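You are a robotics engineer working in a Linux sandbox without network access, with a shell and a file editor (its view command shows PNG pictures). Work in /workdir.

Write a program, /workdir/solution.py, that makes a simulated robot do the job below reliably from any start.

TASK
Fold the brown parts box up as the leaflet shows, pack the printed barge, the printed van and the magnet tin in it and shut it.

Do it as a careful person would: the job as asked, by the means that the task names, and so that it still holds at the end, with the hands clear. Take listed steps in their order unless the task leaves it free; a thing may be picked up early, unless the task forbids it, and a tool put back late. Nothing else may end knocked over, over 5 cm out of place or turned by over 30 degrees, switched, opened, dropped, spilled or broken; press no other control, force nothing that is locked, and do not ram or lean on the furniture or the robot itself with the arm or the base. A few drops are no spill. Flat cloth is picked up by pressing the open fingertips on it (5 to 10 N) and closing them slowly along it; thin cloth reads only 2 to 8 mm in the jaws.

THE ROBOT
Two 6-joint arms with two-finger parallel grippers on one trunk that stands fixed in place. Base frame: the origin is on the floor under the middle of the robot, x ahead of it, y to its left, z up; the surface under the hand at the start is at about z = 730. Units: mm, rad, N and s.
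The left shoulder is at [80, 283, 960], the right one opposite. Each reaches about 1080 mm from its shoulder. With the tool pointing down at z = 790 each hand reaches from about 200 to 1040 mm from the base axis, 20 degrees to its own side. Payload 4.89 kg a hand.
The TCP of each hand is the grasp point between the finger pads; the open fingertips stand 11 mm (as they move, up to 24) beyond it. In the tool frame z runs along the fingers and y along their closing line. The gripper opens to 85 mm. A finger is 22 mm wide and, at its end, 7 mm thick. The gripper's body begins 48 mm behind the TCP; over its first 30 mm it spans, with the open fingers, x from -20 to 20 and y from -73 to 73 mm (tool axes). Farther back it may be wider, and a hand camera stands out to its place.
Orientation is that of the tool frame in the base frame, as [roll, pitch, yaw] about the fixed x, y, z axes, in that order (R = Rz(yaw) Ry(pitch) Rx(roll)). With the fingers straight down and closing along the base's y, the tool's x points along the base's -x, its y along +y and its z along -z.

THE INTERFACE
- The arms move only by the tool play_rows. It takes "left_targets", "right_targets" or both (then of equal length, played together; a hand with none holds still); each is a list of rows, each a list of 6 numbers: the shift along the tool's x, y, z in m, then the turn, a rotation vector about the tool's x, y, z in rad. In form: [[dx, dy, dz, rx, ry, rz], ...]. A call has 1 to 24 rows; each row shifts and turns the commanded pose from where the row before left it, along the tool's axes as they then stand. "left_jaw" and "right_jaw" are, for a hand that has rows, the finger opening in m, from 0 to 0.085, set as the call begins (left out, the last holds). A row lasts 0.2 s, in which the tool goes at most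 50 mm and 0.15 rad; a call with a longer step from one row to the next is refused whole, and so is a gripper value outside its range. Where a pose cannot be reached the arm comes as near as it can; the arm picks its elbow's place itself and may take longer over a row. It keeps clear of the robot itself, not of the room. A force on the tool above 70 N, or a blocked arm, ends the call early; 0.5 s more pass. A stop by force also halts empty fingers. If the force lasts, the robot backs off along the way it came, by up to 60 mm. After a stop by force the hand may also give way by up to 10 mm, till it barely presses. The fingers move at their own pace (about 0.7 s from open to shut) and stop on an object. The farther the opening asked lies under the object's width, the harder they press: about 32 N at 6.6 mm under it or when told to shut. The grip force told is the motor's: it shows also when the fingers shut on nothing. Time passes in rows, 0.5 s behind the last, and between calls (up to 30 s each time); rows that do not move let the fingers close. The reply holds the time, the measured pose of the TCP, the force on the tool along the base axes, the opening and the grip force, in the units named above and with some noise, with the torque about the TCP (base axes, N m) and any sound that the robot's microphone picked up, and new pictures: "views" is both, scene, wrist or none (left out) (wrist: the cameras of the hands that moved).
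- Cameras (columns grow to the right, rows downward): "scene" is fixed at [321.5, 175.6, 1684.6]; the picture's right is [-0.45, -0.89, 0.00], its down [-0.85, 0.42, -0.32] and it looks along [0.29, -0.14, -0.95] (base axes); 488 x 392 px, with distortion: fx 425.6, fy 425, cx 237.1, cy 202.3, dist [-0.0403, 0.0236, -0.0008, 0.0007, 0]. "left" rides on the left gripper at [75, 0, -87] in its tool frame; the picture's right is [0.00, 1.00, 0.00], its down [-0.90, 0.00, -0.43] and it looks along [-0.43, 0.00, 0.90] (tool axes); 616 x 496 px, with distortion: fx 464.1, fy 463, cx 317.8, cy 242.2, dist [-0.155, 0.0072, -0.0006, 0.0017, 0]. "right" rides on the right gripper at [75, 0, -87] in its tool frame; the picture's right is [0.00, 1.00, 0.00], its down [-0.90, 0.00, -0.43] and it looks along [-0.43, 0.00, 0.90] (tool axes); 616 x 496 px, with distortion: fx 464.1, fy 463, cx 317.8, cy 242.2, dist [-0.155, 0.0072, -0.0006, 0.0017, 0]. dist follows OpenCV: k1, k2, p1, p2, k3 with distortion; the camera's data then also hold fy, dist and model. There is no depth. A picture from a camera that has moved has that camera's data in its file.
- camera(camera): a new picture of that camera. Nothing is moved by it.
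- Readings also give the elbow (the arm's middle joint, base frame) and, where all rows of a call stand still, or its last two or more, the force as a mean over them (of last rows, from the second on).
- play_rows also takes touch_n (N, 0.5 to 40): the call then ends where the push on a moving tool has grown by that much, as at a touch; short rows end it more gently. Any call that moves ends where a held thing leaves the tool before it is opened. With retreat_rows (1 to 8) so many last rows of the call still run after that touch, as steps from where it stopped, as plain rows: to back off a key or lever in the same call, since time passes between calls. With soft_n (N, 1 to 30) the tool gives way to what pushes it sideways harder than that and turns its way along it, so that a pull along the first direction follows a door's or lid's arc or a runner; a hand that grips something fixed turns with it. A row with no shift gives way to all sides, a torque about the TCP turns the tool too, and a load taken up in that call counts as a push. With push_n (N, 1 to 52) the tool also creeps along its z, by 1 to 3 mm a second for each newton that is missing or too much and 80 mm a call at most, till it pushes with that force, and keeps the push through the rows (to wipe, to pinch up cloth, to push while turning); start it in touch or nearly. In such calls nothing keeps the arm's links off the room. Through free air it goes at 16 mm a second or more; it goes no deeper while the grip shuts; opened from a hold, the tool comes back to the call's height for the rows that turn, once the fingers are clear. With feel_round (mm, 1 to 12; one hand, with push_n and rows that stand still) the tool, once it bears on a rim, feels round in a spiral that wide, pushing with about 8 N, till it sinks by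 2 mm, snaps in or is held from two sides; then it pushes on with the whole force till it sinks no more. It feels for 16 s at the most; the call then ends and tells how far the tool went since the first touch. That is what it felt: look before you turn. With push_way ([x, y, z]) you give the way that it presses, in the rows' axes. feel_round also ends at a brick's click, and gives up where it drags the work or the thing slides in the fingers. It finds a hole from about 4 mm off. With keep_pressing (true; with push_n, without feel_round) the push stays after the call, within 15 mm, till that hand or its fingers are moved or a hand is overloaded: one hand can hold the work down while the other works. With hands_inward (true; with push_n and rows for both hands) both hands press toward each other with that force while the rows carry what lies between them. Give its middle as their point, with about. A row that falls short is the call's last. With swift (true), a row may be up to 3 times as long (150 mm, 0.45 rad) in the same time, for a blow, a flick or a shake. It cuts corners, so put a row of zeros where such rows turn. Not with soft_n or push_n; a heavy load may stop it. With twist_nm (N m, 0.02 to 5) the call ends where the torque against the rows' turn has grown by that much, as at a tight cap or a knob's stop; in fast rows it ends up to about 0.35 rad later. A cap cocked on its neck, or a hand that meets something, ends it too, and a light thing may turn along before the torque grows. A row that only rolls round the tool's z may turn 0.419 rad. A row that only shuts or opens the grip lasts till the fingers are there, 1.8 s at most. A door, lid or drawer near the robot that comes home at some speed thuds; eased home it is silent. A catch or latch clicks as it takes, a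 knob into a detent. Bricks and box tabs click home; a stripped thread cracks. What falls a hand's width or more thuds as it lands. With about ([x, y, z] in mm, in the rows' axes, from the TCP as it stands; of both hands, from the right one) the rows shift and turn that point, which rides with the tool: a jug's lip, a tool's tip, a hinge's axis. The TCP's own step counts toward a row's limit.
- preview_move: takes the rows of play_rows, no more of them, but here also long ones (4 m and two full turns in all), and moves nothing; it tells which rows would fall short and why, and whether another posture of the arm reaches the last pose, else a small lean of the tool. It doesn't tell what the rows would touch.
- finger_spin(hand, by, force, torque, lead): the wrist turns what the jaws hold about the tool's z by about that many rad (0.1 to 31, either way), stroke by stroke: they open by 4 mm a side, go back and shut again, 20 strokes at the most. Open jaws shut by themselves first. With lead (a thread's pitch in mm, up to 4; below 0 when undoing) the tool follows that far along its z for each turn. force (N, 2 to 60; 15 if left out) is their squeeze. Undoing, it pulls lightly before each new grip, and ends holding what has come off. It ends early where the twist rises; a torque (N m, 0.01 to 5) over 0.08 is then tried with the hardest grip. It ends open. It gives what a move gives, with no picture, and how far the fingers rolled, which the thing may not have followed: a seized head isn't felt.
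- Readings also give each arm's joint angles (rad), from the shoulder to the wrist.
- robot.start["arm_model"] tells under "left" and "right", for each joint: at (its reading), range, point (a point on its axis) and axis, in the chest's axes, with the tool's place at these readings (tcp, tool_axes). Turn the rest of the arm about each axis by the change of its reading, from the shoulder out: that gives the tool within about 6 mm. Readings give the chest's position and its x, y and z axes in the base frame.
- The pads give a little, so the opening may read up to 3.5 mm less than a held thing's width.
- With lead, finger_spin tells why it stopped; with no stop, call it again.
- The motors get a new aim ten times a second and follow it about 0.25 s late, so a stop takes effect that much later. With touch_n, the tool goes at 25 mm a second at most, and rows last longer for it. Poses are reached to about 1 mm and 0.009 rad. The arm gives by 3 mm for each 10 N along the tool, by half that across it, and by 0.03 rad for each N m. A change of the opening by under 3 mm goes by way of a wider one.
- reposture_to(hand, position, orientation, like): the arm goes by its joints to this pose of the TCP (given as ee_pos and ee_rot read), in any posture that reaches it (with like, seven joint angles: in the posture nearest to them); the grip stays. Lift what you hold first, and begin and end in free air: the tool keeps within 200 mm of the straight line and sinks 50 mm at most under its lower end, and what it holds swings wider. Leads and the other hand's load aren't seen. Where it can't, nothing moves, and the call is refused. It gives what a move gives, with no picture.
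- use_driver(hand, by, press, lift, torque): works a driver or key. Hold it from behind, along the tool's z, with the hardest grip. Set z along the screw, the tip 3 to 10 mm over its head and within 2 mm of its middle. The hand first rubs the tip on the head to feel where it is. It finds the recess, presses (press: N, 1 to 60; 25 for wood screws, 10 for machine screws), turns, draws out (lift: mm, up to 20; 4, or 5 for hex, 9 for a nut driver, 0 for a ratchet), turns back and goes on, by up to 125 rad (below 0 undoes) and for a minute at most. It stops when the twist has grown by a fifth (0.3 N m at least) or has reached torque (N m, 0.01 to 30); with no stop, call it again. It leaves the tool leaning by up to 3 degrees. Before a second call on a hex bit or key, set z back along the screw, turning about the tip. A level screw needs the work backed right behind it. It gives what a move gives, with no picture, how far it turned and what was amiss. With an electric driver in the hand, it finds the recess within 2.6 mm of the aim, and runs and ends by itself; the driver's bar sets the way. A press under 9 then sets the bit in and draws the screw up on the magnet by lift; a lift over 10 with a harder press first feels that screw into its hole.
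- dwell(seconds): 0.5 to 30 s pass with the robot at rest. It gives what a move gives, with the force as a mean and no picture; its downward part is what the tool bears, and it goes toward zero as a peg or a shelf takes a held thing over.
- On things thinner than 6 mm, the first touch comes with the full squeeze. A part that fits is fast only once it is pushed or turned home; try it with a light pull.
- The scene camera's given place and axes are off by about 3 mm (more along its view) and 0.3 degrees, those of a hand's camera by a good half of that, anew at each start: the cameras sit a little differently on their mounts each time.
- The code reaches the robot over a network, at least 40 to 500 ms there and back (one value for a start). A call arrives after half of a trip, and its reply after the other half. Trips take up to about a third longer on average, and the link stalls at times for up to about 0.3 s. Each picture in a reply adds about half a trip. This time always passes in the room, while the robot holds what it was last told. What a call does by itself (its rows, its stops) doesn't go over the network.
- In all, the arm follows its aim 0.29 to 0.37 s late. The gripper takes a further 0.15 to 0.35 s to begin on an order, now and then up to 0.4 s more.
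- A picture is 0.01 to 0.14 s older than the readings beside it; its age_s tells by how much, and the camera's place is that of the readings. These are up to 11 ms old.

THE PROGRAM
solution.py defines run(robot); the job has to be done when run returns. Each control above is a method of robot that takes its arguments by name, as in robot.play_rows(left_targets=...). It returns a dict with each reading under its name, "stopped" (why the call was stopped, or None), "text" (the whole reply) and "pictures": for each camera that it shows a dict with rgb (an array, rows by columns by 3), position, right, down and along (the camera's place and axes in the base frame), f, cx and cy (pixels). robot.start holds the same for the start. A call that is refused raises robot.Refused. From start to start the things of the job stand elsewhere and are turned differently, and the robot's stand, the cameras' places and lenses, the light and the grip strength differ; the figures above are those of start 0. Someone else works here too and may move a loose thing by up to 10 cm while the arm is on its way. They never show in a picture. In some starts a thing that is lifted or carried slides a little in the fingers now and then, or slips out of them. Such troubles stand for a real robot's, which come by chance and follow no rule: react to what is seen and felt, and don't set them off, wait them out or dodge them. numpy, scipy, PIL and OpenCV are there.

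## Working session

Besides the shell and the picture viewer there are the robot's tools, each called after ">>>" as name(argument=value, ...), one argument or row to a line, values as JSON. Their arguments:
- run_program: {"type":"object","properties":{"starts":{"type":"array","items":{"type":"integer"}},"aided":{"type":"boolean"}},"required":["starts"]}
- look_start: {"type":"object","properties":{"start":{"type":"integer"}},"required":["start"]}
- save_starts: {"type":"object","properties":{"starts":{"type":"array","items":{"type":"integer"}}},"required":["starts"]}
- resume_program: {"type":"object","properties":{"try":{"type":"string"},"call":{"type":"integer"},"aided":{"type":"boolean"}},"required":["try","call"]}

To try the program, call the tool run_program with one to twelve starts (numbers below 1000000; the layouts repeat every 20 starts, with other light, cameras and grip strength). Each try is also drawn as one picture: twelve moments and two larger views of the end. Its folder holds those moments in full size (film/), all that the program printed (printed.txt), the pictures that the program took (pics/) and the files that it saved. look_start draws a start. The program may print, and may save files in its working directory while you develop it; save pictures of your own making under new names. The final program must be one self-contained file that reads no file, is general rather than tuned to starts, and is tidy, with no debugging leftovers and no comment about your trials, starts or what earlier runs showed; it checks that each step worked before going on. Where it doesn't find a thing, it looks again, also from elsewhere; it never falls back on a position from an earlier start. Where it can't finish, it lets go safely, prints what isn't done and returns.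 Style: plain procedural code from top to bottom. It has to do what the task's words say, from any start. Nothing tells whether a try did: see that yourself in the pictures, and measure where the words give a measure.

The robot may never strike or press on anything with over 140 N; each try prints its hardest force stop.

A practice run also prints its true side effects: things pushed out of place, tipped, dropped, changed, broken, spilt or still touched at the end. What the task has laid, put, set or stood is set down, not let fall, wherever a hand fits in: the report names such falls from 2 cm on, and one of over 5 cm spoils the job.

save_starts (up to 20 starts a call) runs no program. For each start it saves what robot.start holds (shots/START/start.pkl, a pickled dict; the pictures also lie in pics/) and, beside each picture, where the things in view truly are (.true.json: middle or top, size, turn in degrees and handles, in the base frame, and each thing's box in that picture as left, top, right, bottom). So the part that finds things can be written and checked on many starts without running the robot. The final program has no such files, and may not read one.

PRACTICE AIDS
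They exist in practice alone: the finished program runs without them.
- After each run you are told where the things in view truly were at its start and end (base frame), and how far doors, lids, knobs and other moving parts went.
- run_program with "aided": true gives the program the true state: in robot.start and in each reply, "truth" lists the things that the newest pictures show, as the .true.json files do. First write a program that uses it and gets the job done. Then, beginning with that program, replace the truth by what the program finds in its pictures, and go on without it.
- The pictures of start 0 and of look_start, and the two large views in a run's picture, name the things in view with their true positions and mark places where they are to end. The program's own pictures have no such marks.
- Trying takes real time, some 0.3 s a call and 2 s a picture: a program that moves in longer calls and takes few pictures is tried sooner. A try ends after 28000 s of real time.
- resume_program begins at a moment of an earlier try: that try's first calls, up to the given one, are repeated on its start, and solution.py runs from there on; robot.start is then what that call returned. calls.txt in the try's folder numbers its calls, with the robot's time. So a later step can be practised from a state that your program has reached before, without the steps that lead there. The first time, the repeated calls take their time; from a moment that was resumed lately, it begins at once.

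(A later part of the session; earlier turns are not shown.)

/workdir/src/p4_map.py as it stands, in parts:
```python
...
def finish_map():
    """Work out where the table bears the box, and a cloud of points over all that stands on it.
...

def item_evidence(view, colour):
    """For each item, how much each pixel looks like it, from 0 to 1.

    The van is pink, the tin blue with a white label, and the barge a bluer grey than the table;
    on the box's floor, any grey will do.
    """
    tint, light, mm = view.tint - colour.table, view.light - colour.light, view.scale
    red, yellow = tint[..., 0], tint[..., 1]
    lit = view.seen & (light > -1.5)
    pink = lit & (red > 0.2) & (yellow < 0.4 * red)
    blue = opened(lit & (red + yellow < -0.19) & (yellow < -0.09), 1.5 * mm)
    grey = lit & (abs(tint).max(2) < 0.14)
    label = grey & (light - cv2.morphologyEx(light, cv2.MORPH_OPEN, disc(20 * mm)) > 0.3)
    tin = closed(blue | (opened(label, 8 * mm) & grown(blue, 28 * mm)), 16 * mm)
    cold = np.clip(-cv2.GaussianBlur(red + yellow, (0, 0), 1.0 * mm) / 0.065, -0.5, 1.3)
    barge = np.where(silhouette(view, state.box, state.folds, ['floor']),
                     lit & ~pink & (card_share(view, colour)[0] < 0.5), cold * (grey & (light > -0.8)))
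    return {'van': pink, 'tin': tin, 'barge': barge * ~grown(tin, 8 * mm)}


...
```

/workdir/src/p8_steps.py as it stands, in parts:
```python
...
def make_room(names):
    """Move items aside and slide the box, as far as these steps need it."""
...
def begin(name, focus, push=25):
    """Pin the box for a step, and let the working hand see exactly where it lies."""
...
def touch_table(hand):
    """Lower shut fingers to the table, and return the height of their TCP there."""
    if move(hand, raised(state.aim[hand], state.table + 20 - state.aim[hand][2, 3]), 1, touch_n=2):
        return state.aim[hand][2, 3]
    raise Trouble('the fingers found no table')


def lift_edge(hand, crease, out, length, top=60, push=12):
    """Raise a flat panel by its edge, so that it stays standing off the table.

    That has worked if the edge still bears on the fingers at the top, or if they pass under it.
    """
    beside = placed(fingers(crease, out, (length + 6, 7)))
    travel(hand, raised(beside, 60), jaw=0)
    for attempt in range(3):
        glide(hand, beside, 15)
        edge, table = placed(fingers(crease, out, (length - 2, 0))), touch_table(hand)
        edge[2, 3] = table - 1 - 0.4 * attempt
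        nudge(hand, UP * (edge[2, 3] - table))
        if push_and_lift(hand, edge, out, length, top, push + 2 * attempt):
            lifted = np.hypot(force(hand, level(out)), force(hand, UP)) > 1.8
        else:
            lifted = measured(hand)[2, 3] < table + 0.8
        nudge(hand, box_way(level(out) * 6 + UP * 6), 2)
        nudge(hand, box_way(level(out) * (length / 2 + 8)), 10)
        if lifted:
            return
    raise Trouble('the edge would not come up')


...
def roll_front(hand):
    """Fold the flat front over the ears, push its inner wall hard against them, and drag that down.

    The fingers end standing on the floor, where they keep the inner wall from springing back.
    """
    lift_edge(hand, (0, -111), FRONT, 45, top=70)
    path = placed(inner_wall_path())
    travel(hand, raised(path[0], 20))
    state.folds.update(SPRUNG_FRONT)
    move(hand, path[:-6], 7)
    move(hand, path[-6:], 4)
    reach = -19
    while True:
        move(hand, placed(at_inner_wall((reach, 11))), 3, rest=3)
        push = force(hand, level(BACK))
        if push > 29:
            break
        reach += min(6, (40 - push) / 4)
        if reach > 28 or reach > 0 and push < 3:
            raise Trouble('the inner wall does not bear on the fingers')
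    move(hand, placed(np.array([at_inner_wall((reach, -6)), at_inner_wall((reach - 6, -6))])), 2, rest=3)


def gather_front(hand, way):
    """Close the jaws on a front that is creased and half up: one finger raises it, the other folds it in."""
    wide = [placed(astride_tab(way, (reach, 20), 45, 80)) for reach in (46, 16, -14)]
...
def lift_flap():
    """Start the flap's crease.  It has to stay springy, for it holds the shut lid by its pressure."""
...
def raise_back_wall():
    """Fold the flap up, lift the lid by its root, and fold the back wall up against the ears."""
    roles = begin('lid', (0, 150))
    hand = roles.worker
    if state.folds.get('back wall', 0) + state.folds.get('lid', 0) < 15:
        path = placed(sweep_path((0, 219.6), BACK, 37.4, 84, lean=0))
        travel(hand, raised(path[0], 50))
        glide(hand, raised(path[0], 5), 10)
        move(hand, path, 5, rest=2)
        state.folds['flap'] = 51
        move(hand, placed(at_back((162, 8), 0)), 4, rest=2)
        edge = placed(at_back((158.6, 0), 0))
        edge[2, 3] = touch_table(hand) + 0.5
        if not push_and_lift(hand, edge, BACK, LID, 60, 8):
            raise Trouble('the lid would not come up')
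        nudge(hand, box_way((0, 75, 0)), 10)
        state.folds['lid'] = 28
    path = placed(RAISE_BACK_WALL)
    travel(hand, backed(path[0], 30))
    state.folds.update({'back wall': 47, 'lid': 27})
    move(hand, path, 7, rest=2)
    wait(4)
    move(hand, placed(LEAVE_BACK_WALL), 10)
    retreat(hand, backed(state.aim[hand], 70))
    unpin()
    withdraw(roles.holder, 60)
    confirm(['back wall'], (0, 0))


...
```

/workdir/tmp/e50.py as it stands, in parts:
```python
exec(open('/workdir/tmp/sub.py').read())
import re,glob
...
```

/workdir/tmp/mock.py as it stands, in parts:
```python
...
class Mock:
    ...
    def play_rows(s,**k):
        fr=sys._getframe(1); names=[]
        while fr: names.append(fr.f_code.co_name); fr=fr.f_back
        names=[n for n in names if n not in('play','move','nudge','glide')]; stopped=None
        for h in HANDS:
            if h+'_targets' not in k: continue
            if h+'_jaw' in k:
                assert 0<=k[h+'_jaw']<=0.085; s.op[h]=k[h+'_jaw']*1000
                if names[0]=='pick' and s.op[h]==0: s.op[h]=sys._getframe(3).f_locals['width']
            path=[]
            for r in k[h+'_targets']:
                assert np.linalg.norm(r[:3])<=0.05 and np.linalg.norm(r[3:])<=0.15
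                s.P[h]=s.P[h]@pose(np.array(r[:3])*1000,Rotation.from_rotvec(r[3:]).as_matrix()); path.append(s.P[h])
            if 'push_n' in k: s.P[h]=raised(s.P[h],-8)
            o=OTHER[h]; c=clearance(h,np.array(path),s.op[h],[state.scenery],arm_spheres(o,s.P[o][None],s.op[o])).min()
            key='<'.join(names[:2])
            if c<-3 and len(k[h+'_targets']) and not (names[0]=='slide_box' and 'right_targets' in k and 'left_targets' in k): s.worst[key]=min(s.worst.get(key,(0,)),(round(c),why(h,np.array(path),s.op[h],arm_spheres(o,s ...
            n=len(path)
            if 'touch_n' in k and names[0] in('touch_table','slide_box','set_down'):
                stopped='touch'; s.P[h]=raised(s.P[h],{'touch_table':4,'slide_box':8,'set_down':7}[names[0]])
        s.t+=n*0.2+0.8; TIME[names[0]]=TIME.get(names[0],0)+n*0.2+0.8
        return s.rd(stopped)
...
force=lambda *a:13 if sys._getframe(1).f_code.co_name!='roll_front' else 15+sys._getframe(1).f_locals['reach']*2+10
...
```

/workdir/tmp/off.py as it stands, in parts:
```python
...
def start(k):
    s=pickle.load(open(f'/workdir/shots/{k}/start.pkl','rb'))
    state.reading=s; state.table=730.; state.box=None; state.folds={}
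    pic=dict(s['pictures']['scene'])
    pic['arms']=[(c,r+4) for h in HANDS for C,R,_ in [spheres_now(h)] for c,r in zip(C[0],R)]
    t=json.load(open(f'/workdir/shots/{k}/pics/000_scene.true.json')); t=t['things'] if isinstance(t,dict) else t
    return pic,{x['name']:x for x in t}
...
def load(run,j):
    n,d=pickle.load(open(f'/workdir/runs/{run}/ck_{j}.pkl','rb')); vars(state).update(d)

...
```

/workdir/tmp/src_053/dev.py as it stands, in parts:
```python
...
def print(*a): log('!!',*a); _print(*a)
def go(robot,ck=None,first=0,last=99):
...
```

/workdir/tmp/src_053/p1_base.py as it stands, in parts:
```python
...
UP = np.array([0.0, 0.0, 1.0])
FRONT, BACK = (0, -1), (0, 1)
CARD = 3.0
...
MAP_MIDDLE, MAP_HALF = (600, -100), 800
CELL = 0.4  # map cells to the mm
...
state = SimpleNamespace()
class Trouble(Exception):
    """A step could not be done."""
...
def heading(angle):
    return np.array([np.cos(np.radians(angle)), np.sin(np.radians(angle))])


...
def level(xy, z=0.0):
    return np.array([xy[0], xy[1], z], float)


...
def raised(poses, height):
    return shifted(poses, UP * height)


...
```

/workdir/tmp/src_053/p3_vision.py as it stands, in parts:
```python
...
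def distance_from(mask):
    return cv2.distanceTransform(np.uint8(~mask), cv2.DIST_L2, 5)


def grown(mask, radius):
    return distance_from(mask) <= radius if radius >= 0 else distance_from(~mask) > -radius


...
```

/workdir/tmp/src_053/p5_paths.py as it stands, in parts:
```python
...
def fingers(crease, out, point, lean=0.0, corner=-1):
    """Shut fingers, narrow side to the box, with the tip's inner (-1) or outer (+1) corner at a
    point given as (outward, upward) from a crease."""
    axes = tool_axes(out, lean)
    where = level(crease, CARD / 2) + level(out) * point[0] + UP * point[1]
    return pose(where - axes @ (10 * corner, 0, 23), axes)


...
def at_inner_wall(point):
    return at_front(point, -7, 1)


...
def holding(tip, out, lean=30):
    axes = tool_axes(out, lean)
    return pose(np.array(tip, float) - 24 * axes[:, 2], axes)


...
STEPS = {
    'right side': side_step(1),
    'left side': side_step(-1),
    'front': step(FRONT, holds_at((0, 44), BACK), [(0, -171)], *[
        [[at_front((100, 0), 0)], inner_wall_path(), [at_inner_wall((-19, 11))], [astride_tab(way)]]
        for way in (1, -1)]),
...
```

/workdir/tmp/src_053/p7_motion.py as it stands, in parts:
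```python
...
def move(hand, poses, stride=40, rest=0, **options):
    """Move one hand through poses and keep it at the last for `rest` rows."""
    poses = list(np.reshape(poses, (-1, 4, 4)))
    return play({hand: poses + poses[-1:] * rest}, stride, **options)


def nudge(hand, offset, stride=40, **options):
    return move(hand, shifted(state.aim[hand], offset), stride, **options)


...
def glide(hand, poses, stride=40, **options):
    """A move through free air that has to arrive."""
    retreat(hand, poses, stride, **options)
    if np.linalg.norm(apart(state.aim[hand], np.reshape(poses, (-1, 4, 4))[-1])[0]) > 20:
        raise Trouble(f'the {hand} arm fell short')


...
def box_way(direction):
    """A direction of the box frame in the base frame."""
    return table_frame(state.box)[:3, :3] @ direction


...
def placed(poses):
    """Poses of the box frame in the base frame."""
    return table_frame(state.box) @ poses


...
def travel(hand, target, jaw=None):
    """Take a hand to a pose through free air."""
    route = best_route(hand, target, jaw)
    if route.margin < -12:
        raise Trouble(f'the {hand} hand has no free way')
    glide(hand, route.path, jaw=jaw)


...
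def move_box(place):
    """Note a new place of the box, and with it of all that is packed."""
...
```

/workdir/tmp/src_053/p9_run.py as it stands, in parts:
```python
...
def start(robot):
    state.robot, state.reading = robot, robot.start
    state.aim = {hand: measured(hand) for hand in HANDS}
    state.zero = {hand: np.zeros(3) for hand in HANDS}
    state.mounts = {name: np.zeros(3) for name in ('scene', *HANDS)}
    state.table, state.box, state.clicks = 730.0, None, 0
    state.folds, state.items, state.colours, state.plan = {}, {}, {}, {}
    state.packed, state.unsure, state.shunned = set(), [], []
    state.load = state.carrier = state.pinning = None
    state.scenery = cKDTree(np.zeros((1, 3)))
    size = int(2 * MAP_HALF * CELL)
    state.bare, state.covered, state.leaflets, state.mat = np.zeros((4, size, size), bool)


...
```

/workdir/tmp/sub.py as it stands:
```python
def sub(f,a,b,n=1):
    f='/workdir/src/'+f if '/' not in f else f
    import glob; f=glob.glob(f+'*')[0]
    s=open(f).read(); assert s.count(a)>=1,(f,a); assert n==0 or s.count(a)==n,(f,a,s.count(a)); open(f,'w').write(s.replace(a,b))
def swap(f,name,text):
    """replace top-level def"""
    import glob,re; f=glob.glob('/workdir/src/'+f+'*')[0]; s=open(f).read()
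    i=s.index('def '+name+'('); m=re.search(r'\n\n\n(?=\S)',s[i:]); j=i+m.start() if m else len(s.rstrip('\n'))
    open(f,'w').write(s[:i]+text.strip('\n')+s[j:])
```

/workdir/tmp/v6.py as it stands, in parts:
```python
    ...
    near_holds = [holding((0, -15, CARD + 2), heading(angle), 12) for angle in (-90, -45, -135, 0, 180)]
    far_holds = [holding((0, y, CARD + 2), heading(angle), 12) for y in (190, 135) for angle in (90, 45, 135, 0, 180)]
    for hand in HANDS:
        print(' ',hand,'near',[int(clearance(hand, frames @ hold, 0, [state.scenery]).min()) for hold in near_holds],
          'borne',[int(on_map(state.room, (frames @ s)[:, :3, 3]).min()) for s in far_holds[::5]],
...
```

```bash
cd /workdir && cp -r src tmp/src_056 && python3 - <<'E'
exec(open('/workdir/tmp/sub.py').read())
sub('p6',"""    far_holds = [holding((0, y, CARD + 2), heading(angle), 12) for y in (190, 135) for angle in (90, 45, 135, 0, 180)]
""","""    far_holds = [holding((0, y, CARD + 2), heading(angle), 12)
                 for y, angle in product((190, 135, 92), (90, 45, 135, 0, 180))]
""")
swap('p8','touch_table','''def touch_down(hand):
    """Lower shut fingers to the table or to flat card, and return the height of their TCP there."""
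    if not move(hand, raised(state.aim[hand], state.table + 20 - state.aim[hand][2, 3]), 1, touch_n=2):
        raise Trouble('the fingers found no table')
    state.lowest = min(state.lowest, state.aim[hand][2, 3])
    return state.aim[hand][2, 3]


def touch_beside(hand, crease, out, length):
    """Set shut fingers on the table just beyond a flat panel's edge.  If they land on it, it lies farther out."""
    for _ in range(3):
        glide(hand, placed(fingers(crease, out, (length + 6, 7))), 15)
        height = touch_down(hand)
        if height < state.lowest + CARD / 2:
            return height
        nudge(hand, UP * 7)
        move_box(state.box + box_way(level(out) * 7))
    raise Trouble('the box is not where it was seen')
''')
sub('p8',"""    beside = placed(fingers(crease, out, (length + 6, 7)))
    travel(hand, raised(beside, 60), jaw=0)
    for attempt in range(3):
        glide(hand, beside, 15)
        edge, table = placed(fingers(crease, out, (length - 2, 0))), touch_table(hand)
""","""    travel(hand, placed(fingers(crease, out, (length + 6, 67))), jaw=0)
    for attempt in range(3):
        table = touch_beside(hand, crease, out, length)
        edge = placed(fingers(crease, out, (length - 2, 0)))
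""")
sub('p8',"edge[2, 3] = touch_table(hand) + 0.5","edge[2, 3] = touch_down(hand) + 0.5")
sub('p9',"state.table, state.box, state.clicks = 730.0, None, 0","state.table, state.lowest, state.box, state.clicks = 730.0, np.inf, None, 0")
sub('p8',"""    move(hand, placed(np.array([at_inner_wall((reach, -6)), at_inner_wall((reach - 6, -6))])), 2, rest=3)
""","""    move(hand, placed(np.array([at_inner_wall((reach, -6)), at_inner_wall((reach - 6, -6))])), 2, rest=3)
    push = force(hand, level(BACK))
    if push > 8:
        nudge(hand, box_way(level(BACK)) * push / 8, 1, rest=2)
""")
sub('p8',"""    roles = begin('lid', (0, 150))
    hand = roles.worker
    if state.folds.get('back wall', 0)""","""    if not state.folds['flap']:
        make_room(['flap', 'lid'])
        lift_flap()
    roles = begin('lid', (0, 150))
    hand = roles.worker
    if state.folds.get('back wall', 0)""")
sub('p8',"""        move(hand, path, 5, rest=2)
        state.folds['flap'] = 51
""","""        move(hand, path, 5, rest=4)
        state.folds['flap'] = 51 if force(hand, level(BACK)) > 1.1 else 0
        if not state.folds['flap']:
            raise Trouble('the flap does not bear on the fingers')
""")
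E
grep -n "touch_table" src/*.py tmp/mock.py tmp/inj.py; cat tmp/inj.py; cat tmp/mock.py | head -80; cat tmp/mock.sh; python3 tmp/v5.py | tail -1
```

```text
tmp/mock.py:39:            if 'touch_n' in k and names[0] in('touch_table','slide_box','set_down'):
tmp/mock.py:40:                stopped='touch'; s.P[h]=raised(s.P[h],{'touch_table':4,'slide_box':8,'set_down':7}[names[0]])
import json,sys
I=eval(sys.argv[1]); out=[]
for k,L in I.items():
    t=json.load(open(f'/workdir/shots/{k}/pics/000_scene.true.json')); t=t['things'] if isinstance(t,dict) else t
    out.append(([x['centre'][:2] for x in t if x['name']=='brown parts box'][0],L))
open('/workdir/dev/all.py','w').write(open('/workdir/dev/all_t.py').read().replace('__INJ__',repr(out))); print(out)
# kinematic mock: python3 tmp/mock.py A B
exec(open('/workdir/tmp/off.py').read().replace('def start(k)','def start0(k)').replace('pic,T=start(k)','pic,T=start0(k)'))
import traceback
def peek(*a): pass
log=_box=peek
def why(h,path,op,other):
    C,R,sp=arm_spheres(h,path,op); a=arm_joints(h,path)
    bar=np.linalg.norm(np.maximum(C[...,[0,2]]-[160,800],0),axis=-1)-R; sc=state.scenery.query(C)[0]-R-4
    ot=(np.linalg.norm(C[:,:,None]-other[0][0],axis=-1)-R[:,None]-other[1]).min(2)
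    v={'reach':sp.min(),'bar':bar.min(),'scen':sc.min(),'arm':ot.min()}; k=min(v,key=v.get)
    ex={'reach':'spin%.0f'%abs(a.spin).max(),'bar':bar.min(0).argmin(),'scen':sc.min(0).argmin(),'arm':ot.min(0).argmin()}[k]
    return f'{h[0]} {k} {ex} at {np.round(path[-1][:3,3])} {CUR[0]}'
class Mock:
    class Refused(Exception): pass
    def __init__(s,st): s.start=st; s.t=0; s.n=0; s.op={h:85. for h in HANDS}; state.reading=st; s.P={h:measured(h) for h in HANDS}; s.worst={}
    def rd(s,stopped=None):
        r={'stopped':stopped,'text':'','clock':s.t}; s.n+=1
        for h in HANDS: r.update({h+'_ee_pos':s.P[h][:3,3].copy(),h+'_ee_rot':Rotation.from_matrix(s.P[h][:3,:3]).as_euler('xyz'),h+'_force':np.zeros(3),h+'_opening':s.op[h]})
        return r
    def dwell(s,seconds): s.t+=seconds; return s.rd()
    def play_rows(s,**k):
        fr=sys._getframe(1); names=[]
        while fr: names.append(fr.f_code.co_name); fr=fr.f_back
        names=[n for n in names if n not in('play','move','nudge','glide')]; stopped=None
        for h in HANDS:
            if h+'_targets' not in k: continue
            if h+'_jaw' in k:
                assert 0<=k[h+'_jaw']<=0.085; s.op[h]=k[h+'_jaw']*1000
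                if names[0]=='pick' and s.op[h]==0: s.op[h]=sys._getframe(3).f_locals['width']
            path=[]
            for r in k[h+'_targets']:
                assert np.linalg.norm(r[:3])<=0.05 and np.linalg.norm(r[3:])<=0.15
                s.P[h]=s.P[h]@pose(np.array(r[:3])*1000,Rotation.from_rotvec(r[3:]).as_matrix()); path.append(s.P[h])
            if 'push_n' in k: s.P[h]=raised(s.P[h],-8)
            o=OTHER[h]; c=clearance(h,np.array(path),s.op[h],[state.scenery],arm_spheres(o,s.P[o][None],s.op[o])).min()
            key='<'.join(names[:2])
            if c<-3 and len(k[h+'_targets']) and not (names[0]=='slide_box' and 'right_targets' in k and 'left_targets' in k): s.worst[key]=min(s.worst.get(key,(0,)),(round(c),why(h,np.array(path),s.op[h],arm_spheres(o,s.P[o][None],s.op[o]))))
            n=len(path)
            if 'touch_n' in k and names[0] in('touch_table','slide_box','set_down'):
                stopped='touch'; s.P[h]=raised(s.P[h],{'touch_table':4,'slide_box':8,'set_down':7}[names[0]])
        s.t+=n*0.2+0.8; TIME[names[0]]=TIME.get(names[0],0)+n*0.2+0.8
        return s.rd(stopped)
CUR=[None]; TIME={}
_pick=pick
def pick(name,goal): CUR[0]=name; return _pick(name,goal)
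take_picture=lambda name:{'name':name}
see_box=lambda *a:True
note_items=lambda p,names,*a:set(names)
force=lambda *a:13 if sys._getframe(1).f_code.co_name!='roll_front' else 15+sys._getframe(1).f_locals['reach']*2+10
box_felt=lambda *a:None
top_view=top_view
_lid=lid_is_down
def lid_is_down():
    try: _lid()
    except KeyError: pass
    return True
_mr=best_place
def best_place(n):
    r=_mr(n)
    if np.any(r!=state.box): EV.append('slide%s'%np.round(r-state.box))
    return r
_si=shift_item
def shift_item(n,g):
    if not in_box(g): EV.append('%s%s'%(n,np.round(g-state.items[n])[:2]))
    _si(n,g)
KS=eval(sys.argv[1])
if __name__=='__main__':
  for k in KS:
    st=pickle.load(open(f'/workdir/shots/{k}/start.pkl','rb')); m=Mock(st); start(m); EV=[]; t0=time.time()
    pic,T=setup(k); state.items={n:np.array([*T[x]['centre'][:2],T[x]['yaw']]) for n,x in NAMES.items() if x in T}
    for name in state.items:
        spot = np.int32((state.items[name][:2] - MAP_MIDDLE + MAP_HALF) * CELL)
        state.bare |= cv2.circle(np.zeros(state.bare.shape, np.uint8), spot, int(45 * CELL), 1, -1) > 0
    finish_map(); TRIES=1; res='ok'
    try:
        for h in HANDS: glide(h,raised(state.aim[h],max(0,1050-state.aim[h][2,3])),jaw=0); park(h)
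        for j in jobs()[1:]:
            if j[3] is pack and j[-1] not in state.items: continue
            persevere(*j[1:])
        for h in HANDS: park(h)
cd /workdir; (OMP_NUM_THREADS=1 python3 tmp/mock.py "${1:-range(0,20,2)}" > tmp/m0.txt 2>&1 & OMP_NUM_THREADS=1 python3 tmp/mock.py "${2:-range(1,20,2)}" > tmp/m1.txt 2>&1; wait); cat tmp/m0.txt tmp/m1.txt | grep -v "^{" | sort -n | cut -c1-420
[((-80, 'gap'), 40), ((-60, 'gap'), 27), ((-60, 'lid'), 7), ((-40, 'gap'), 22), ((-40, 'lid'), 9), ((-20, 'gap'), 16), ((-20, 'lid'), 10), ((-20, 'pack'), 2), ((0, 'gap'), 11), ((0, 'lid'), 17), ((0, 'pack'), 4), ((20, 'gap'), 4), ((20, 'lid'), 5), ((20, 'ok'), 17), ((20, 'pack'), 4), ((20, 'right wing'), 3), ((20, 'slide'), 2), ((40, 'gap'), 2), ((40, 'left wing'), 1), ((40, 'ok'), 14), ((40, 'pack'), 2), ((40, 'right wing'), 8), ((60, 'gap'), 1), ((60, 'left wing'), 14), ((60, 'ok'), 16), ((80, 'left wing'), 20), ((80, 'lid'), 1), ((80, 'ok'), 7)] 5.709628105163574
```

```bash
cd /workdir && python3 - <<'E'
exec(open('/workdir/tmp/sub.py').read())
sub('p4','''def item_evidence(''','''def map_disc(spot, radius):
    middle = np.int32((spot[:2] - MAP_MIDDLE + MAP_HALF) * CELL)
    return cv2.circle(np.zeros(state.bare.shape, np.uint8), middle, int(radius * CELL), 1, -1) > 0


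def strike_from_map(spot):
    """Note that there is no table at this spot, and give up the plans that counted on it."""
    state.bare &= ~map_disc(spot, 60)
    state.covered &= ~map_disc(spot, 60)
    state.plan = {}
    finish_map()


def item_evidence(''')
sub('p7','''        spot = np.int32((state.items[name][:2] - MAP_MIDDLE + MAP_HALF) * CELL)
        state.bare |= cv2.circle(np.zeros(state.bare.shape, np.uint8), spot, int(45 * CELL), 1, -1) > 0
''','''        state.bare |= map_disc(state.items[name], 45)
''')
sub('p8','''        raise Trouble('the fingers found no table')
''','''        strike_from_map(state.aim[hand][:3, 3])
        raise Trouble('the fingers found no table')
''')
E
sed -i "s/touch_table/touch_down/g" tmp/mock.py; cat dev/all_t.py; cat tmp/build.sh; cat dev/r.sh; sh tmp/mock.sh | cut -c1-150
```

```text
TRIES=3; LAST=99
_C={}
def _inject(name,nth,caller=None):
    f=globals()[name]
    def g(*a,**k):
        import sys
        fr=sys._getframe(1)
        while fr.f_code.co_name=='g': fr=fr.f_back
        if caller in(None,fr.f_code.co_name):
            key=(name,nth,caller); _C[key]=_C.get(key,0)+1
            if _C[key]==nth: raise Trouble('INJECTED '+str(key))
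        return f(*a,**k)
    globals()[name]=g
INJ=__INJ__
def run(robot):
    t=robot.start.get('truth'); t=t.get('things',t) if isinstance(t,dict) else t
    c=[x['centre'] for x in t or [] if x['name']=='brown parts box']
    for xy,L in INJ:
        if c and np.hypot(c[0][0]-xy[0],c[0][1]-xy[1])<3:
            for i in L: _inject(*i)
    go(robot,None,0,LAST)
cd /workdir; cat src/p[0-9]*.py src/dev.py $1 > solution.py; python3 -m py_compile solution.py && python3 -m pyflakes solution.py 2>/dev/null | head
# r.sh RUN JOB [last] : build a resume script that goes on after job JOB of RUN
R=$(ls -d /workdir/runs/$1 /workdir/runs/$1_* 2>/dev/null | tail -1)
echo "TRIES=${T:-2}
def run(robot): go(robot,'$R/ck_j$2.pkl',$(($2+1)),${3:-99})" > /workdir/dev/res.py
sh /workdir/tmp/build.sh dev/res.py; grep "CHECKPOINT j$2 " $R/log.txt
0 ok 1061s 345 calls ['barge[-105.  -90.]', 'slide[ 0.  0. 20.]'] {} 22s
1 ok 974s 322 calls ['slide[-75. -45.   0.]'] {'pin<press_wall_top': (-4, 'l arm 5 at [465.   5. 817.] None')} 15s
2 ok 1032s 333 calls ['slide[-105.   90.  -40.]', 'slide[-15. -15.   0.]'] {'pin<press_wall_top': (-4, 'l arm 5 at [389.  83. 817.] tin')} 15s
3 ok 1063s 347 calls ['slide[-60. -75.   0.]', 'slide[-15. 105.  40.]'] {'pin<press_wall_top': (-4, 'r arm 5 at [619. 111. 817.] tin')} 14s
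4 ok 1022s 332 calls ['slide[45. 60.  0.]', 'slide[-75. -45.   0.]'] {'pin<press_wall_top': (-4, 'l arm 5 at [530. -97. 817.] tin')} 10s
5 ok 1019s 329 calls ['slide[-60.   0.   0.]'] {'pin<press_wall_top': (-4, 'l arm 5 at [524. 127. 817.] tin')} 8s
6 ok 961s 319 calls [] {'retreat<withdraw': (-14, 'r reach spin138 at [775.  48. 909.] tin'), 'retreat<travel': (-12, 'r reach spin133 at [697.  24. 9
7 ok 1016s 334 calls ['slide[30. 15. 20.]', 'slide[-30.   0.   0.]'] {'pin<press_wall_top': (-4, 'l arm 5 at [470. -10. 817.] tin')} 9s
8 ok 990s 326 calls ['slide[-15.  30.   0.]', 'slide[-45. -30.   0.]'] {'pin<press_wall_top': (-4, 'l arm 5 at [517. -36. 817.] tin')} 11s
9 ok 1020s 334 calls ['slide[-75. -15.   0.]', 'slide[15. 30.  0.]'] {'pin<press_wall_top': (-4, 'r arm 5 at [748.  70. 817.] tin')} 15s
10 ok 1035s 334 calls ['slide[ 15. -90.   0.]'] {} 13s
11 ok 1060s 342 calls ['slide[  0. -45.   0.]', 'slide[-75.   0.   0.]', 'tin[-30.   0.]'] {'pin<press_wall_top': (-4, 'l arm 5 at [550.  77. 817.] ti
12 ok 1039s 338 calls ['slide[-15. -15.   0.]', 'slide[-45. -45.  20.]'] {'pin<press_wall_top': (-4, 'l arm 5 at [493. -96. 817.] tin')} 16s
13 ok 1077s 349 calls ['slide[  0. -15.  20.]', 'slide[-30.   0.   0.]', 'barge[-60.  15.]'] {} 20s
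14 ok 1062s 348 calls ['slide[-15. -15.   0.]', 'slide[-105.  -30.   20.]', 'van[-90. -30.]'] {'pin<press_wall_top': (-4, 'l arm 5 at [621. -14. 817.]
15 ok 1141s 363 calls ['slide[120. 195.  20.]', 'barge[ 150. -330.]', 'slide[ -75. -240.    0.]'] {'pin<press_wall_top': (-4, 'l arm 5 at [ 363. -167.
16 ok 1085s 353 calls ['slide[-30. 105. -20.]', 'barge[120. 135.]', 'slide[-45. -30.   0.]', 'van[-15. -15.]'] {'pin<press_wall_top': (-4, 'l arm 5 at
17 ok 1041s 341 calls ['slide[30. 45.  0.]', 'van[ 45. -15.]', 'slide[-60. -60.   0.]'] {'pin<press_wall_top': (-4, 'l arm 5 at [491.  12. 817.] van')
18 ok 1045s 342 calls ['slide[  0. 105.  40.]', 'tin[-75.   0.]'] {'pin<press_wall_top': (-4, 'r arm 5 at [690.  21. 817.] tin')} 20s
19 ok 1070s 345 calls ['slide[-90.  15.   0.]', 'barge[ 465. -210.]'] {'pin<press_wall_top': (-4, 'l arm 9 at [726.  65. 817.] barge')} 37s
```

```bash
cd /workdir && cat > tmp/inj2.py <<'E'
import pickle,numpy as np
keys={k:float(np.asarray(pickle.load(open(f'/workdir/shots/{k}/start.pkl','rb'))['pictures']['scene']['rgb'],float).mean()) for k in (118,101,104,122)}
fx={k:pickle.load(open(f'/workdir/shots/{k}/start.pkl','rb'))['pictures']['scene']['f'] for k in keys}
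print(fx)
open('/workdir/dev/all.py','w').write('''TRIES=4
FX=%r
def run(robot):
    global find_everything, lift_flap, begin
    k=[k for k,f in FX.items() if abs(robot.start['pictures']['scene']['f']-f)<1e-3]
    k=k[0] if k else None
    if k in (118,122):
        _fe=find_everything
        def find_everything():
            _fe(); state.room=distance_from(~(state.room>0)&~(grown(state.covered,30*CELL)&(state.gap>25)))/CELL; print('INJECTED map')
    if k==101:
        _lf=lift_flap; done=[]
        def lift_flap():
            if done: return _lf()
            done.append(1); state.folds['flap']=30; print('INJECTED no flap')
    if k==104:
        _b=begin; seen=set()
        def begin(name,*a):
            r=_b(name,*a)
            if name in('front','left wing','flap') and name not in seen:
                seen.add(name); move_box(state.box-box_way(level(STEPS[name].out))*9); print('INJECTED offset',name)
            return r
    go(robot,None,0,99)
'''%fx)
E
python3 tmp/inj2.py && sh tmp/build.sh dev/all.py; python3 - <<'E'
import pickle
print({k:pickle.load(open(f'/workdir/shots/{k}/start.pkl','rb'))['pictures']['scene']['f'] for k in (138,135,113,103,119,106,110,116)})
E
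```

```text
{118: 485.7, 101: 347.3, 104: 514.9, 122: 440.6}
{138: 319.0, 135: 414.4, 113: 320.3, 103: 307.4, 119: 353.7, 106: 421.7, 110: 427.0, 116: 370.6}
```

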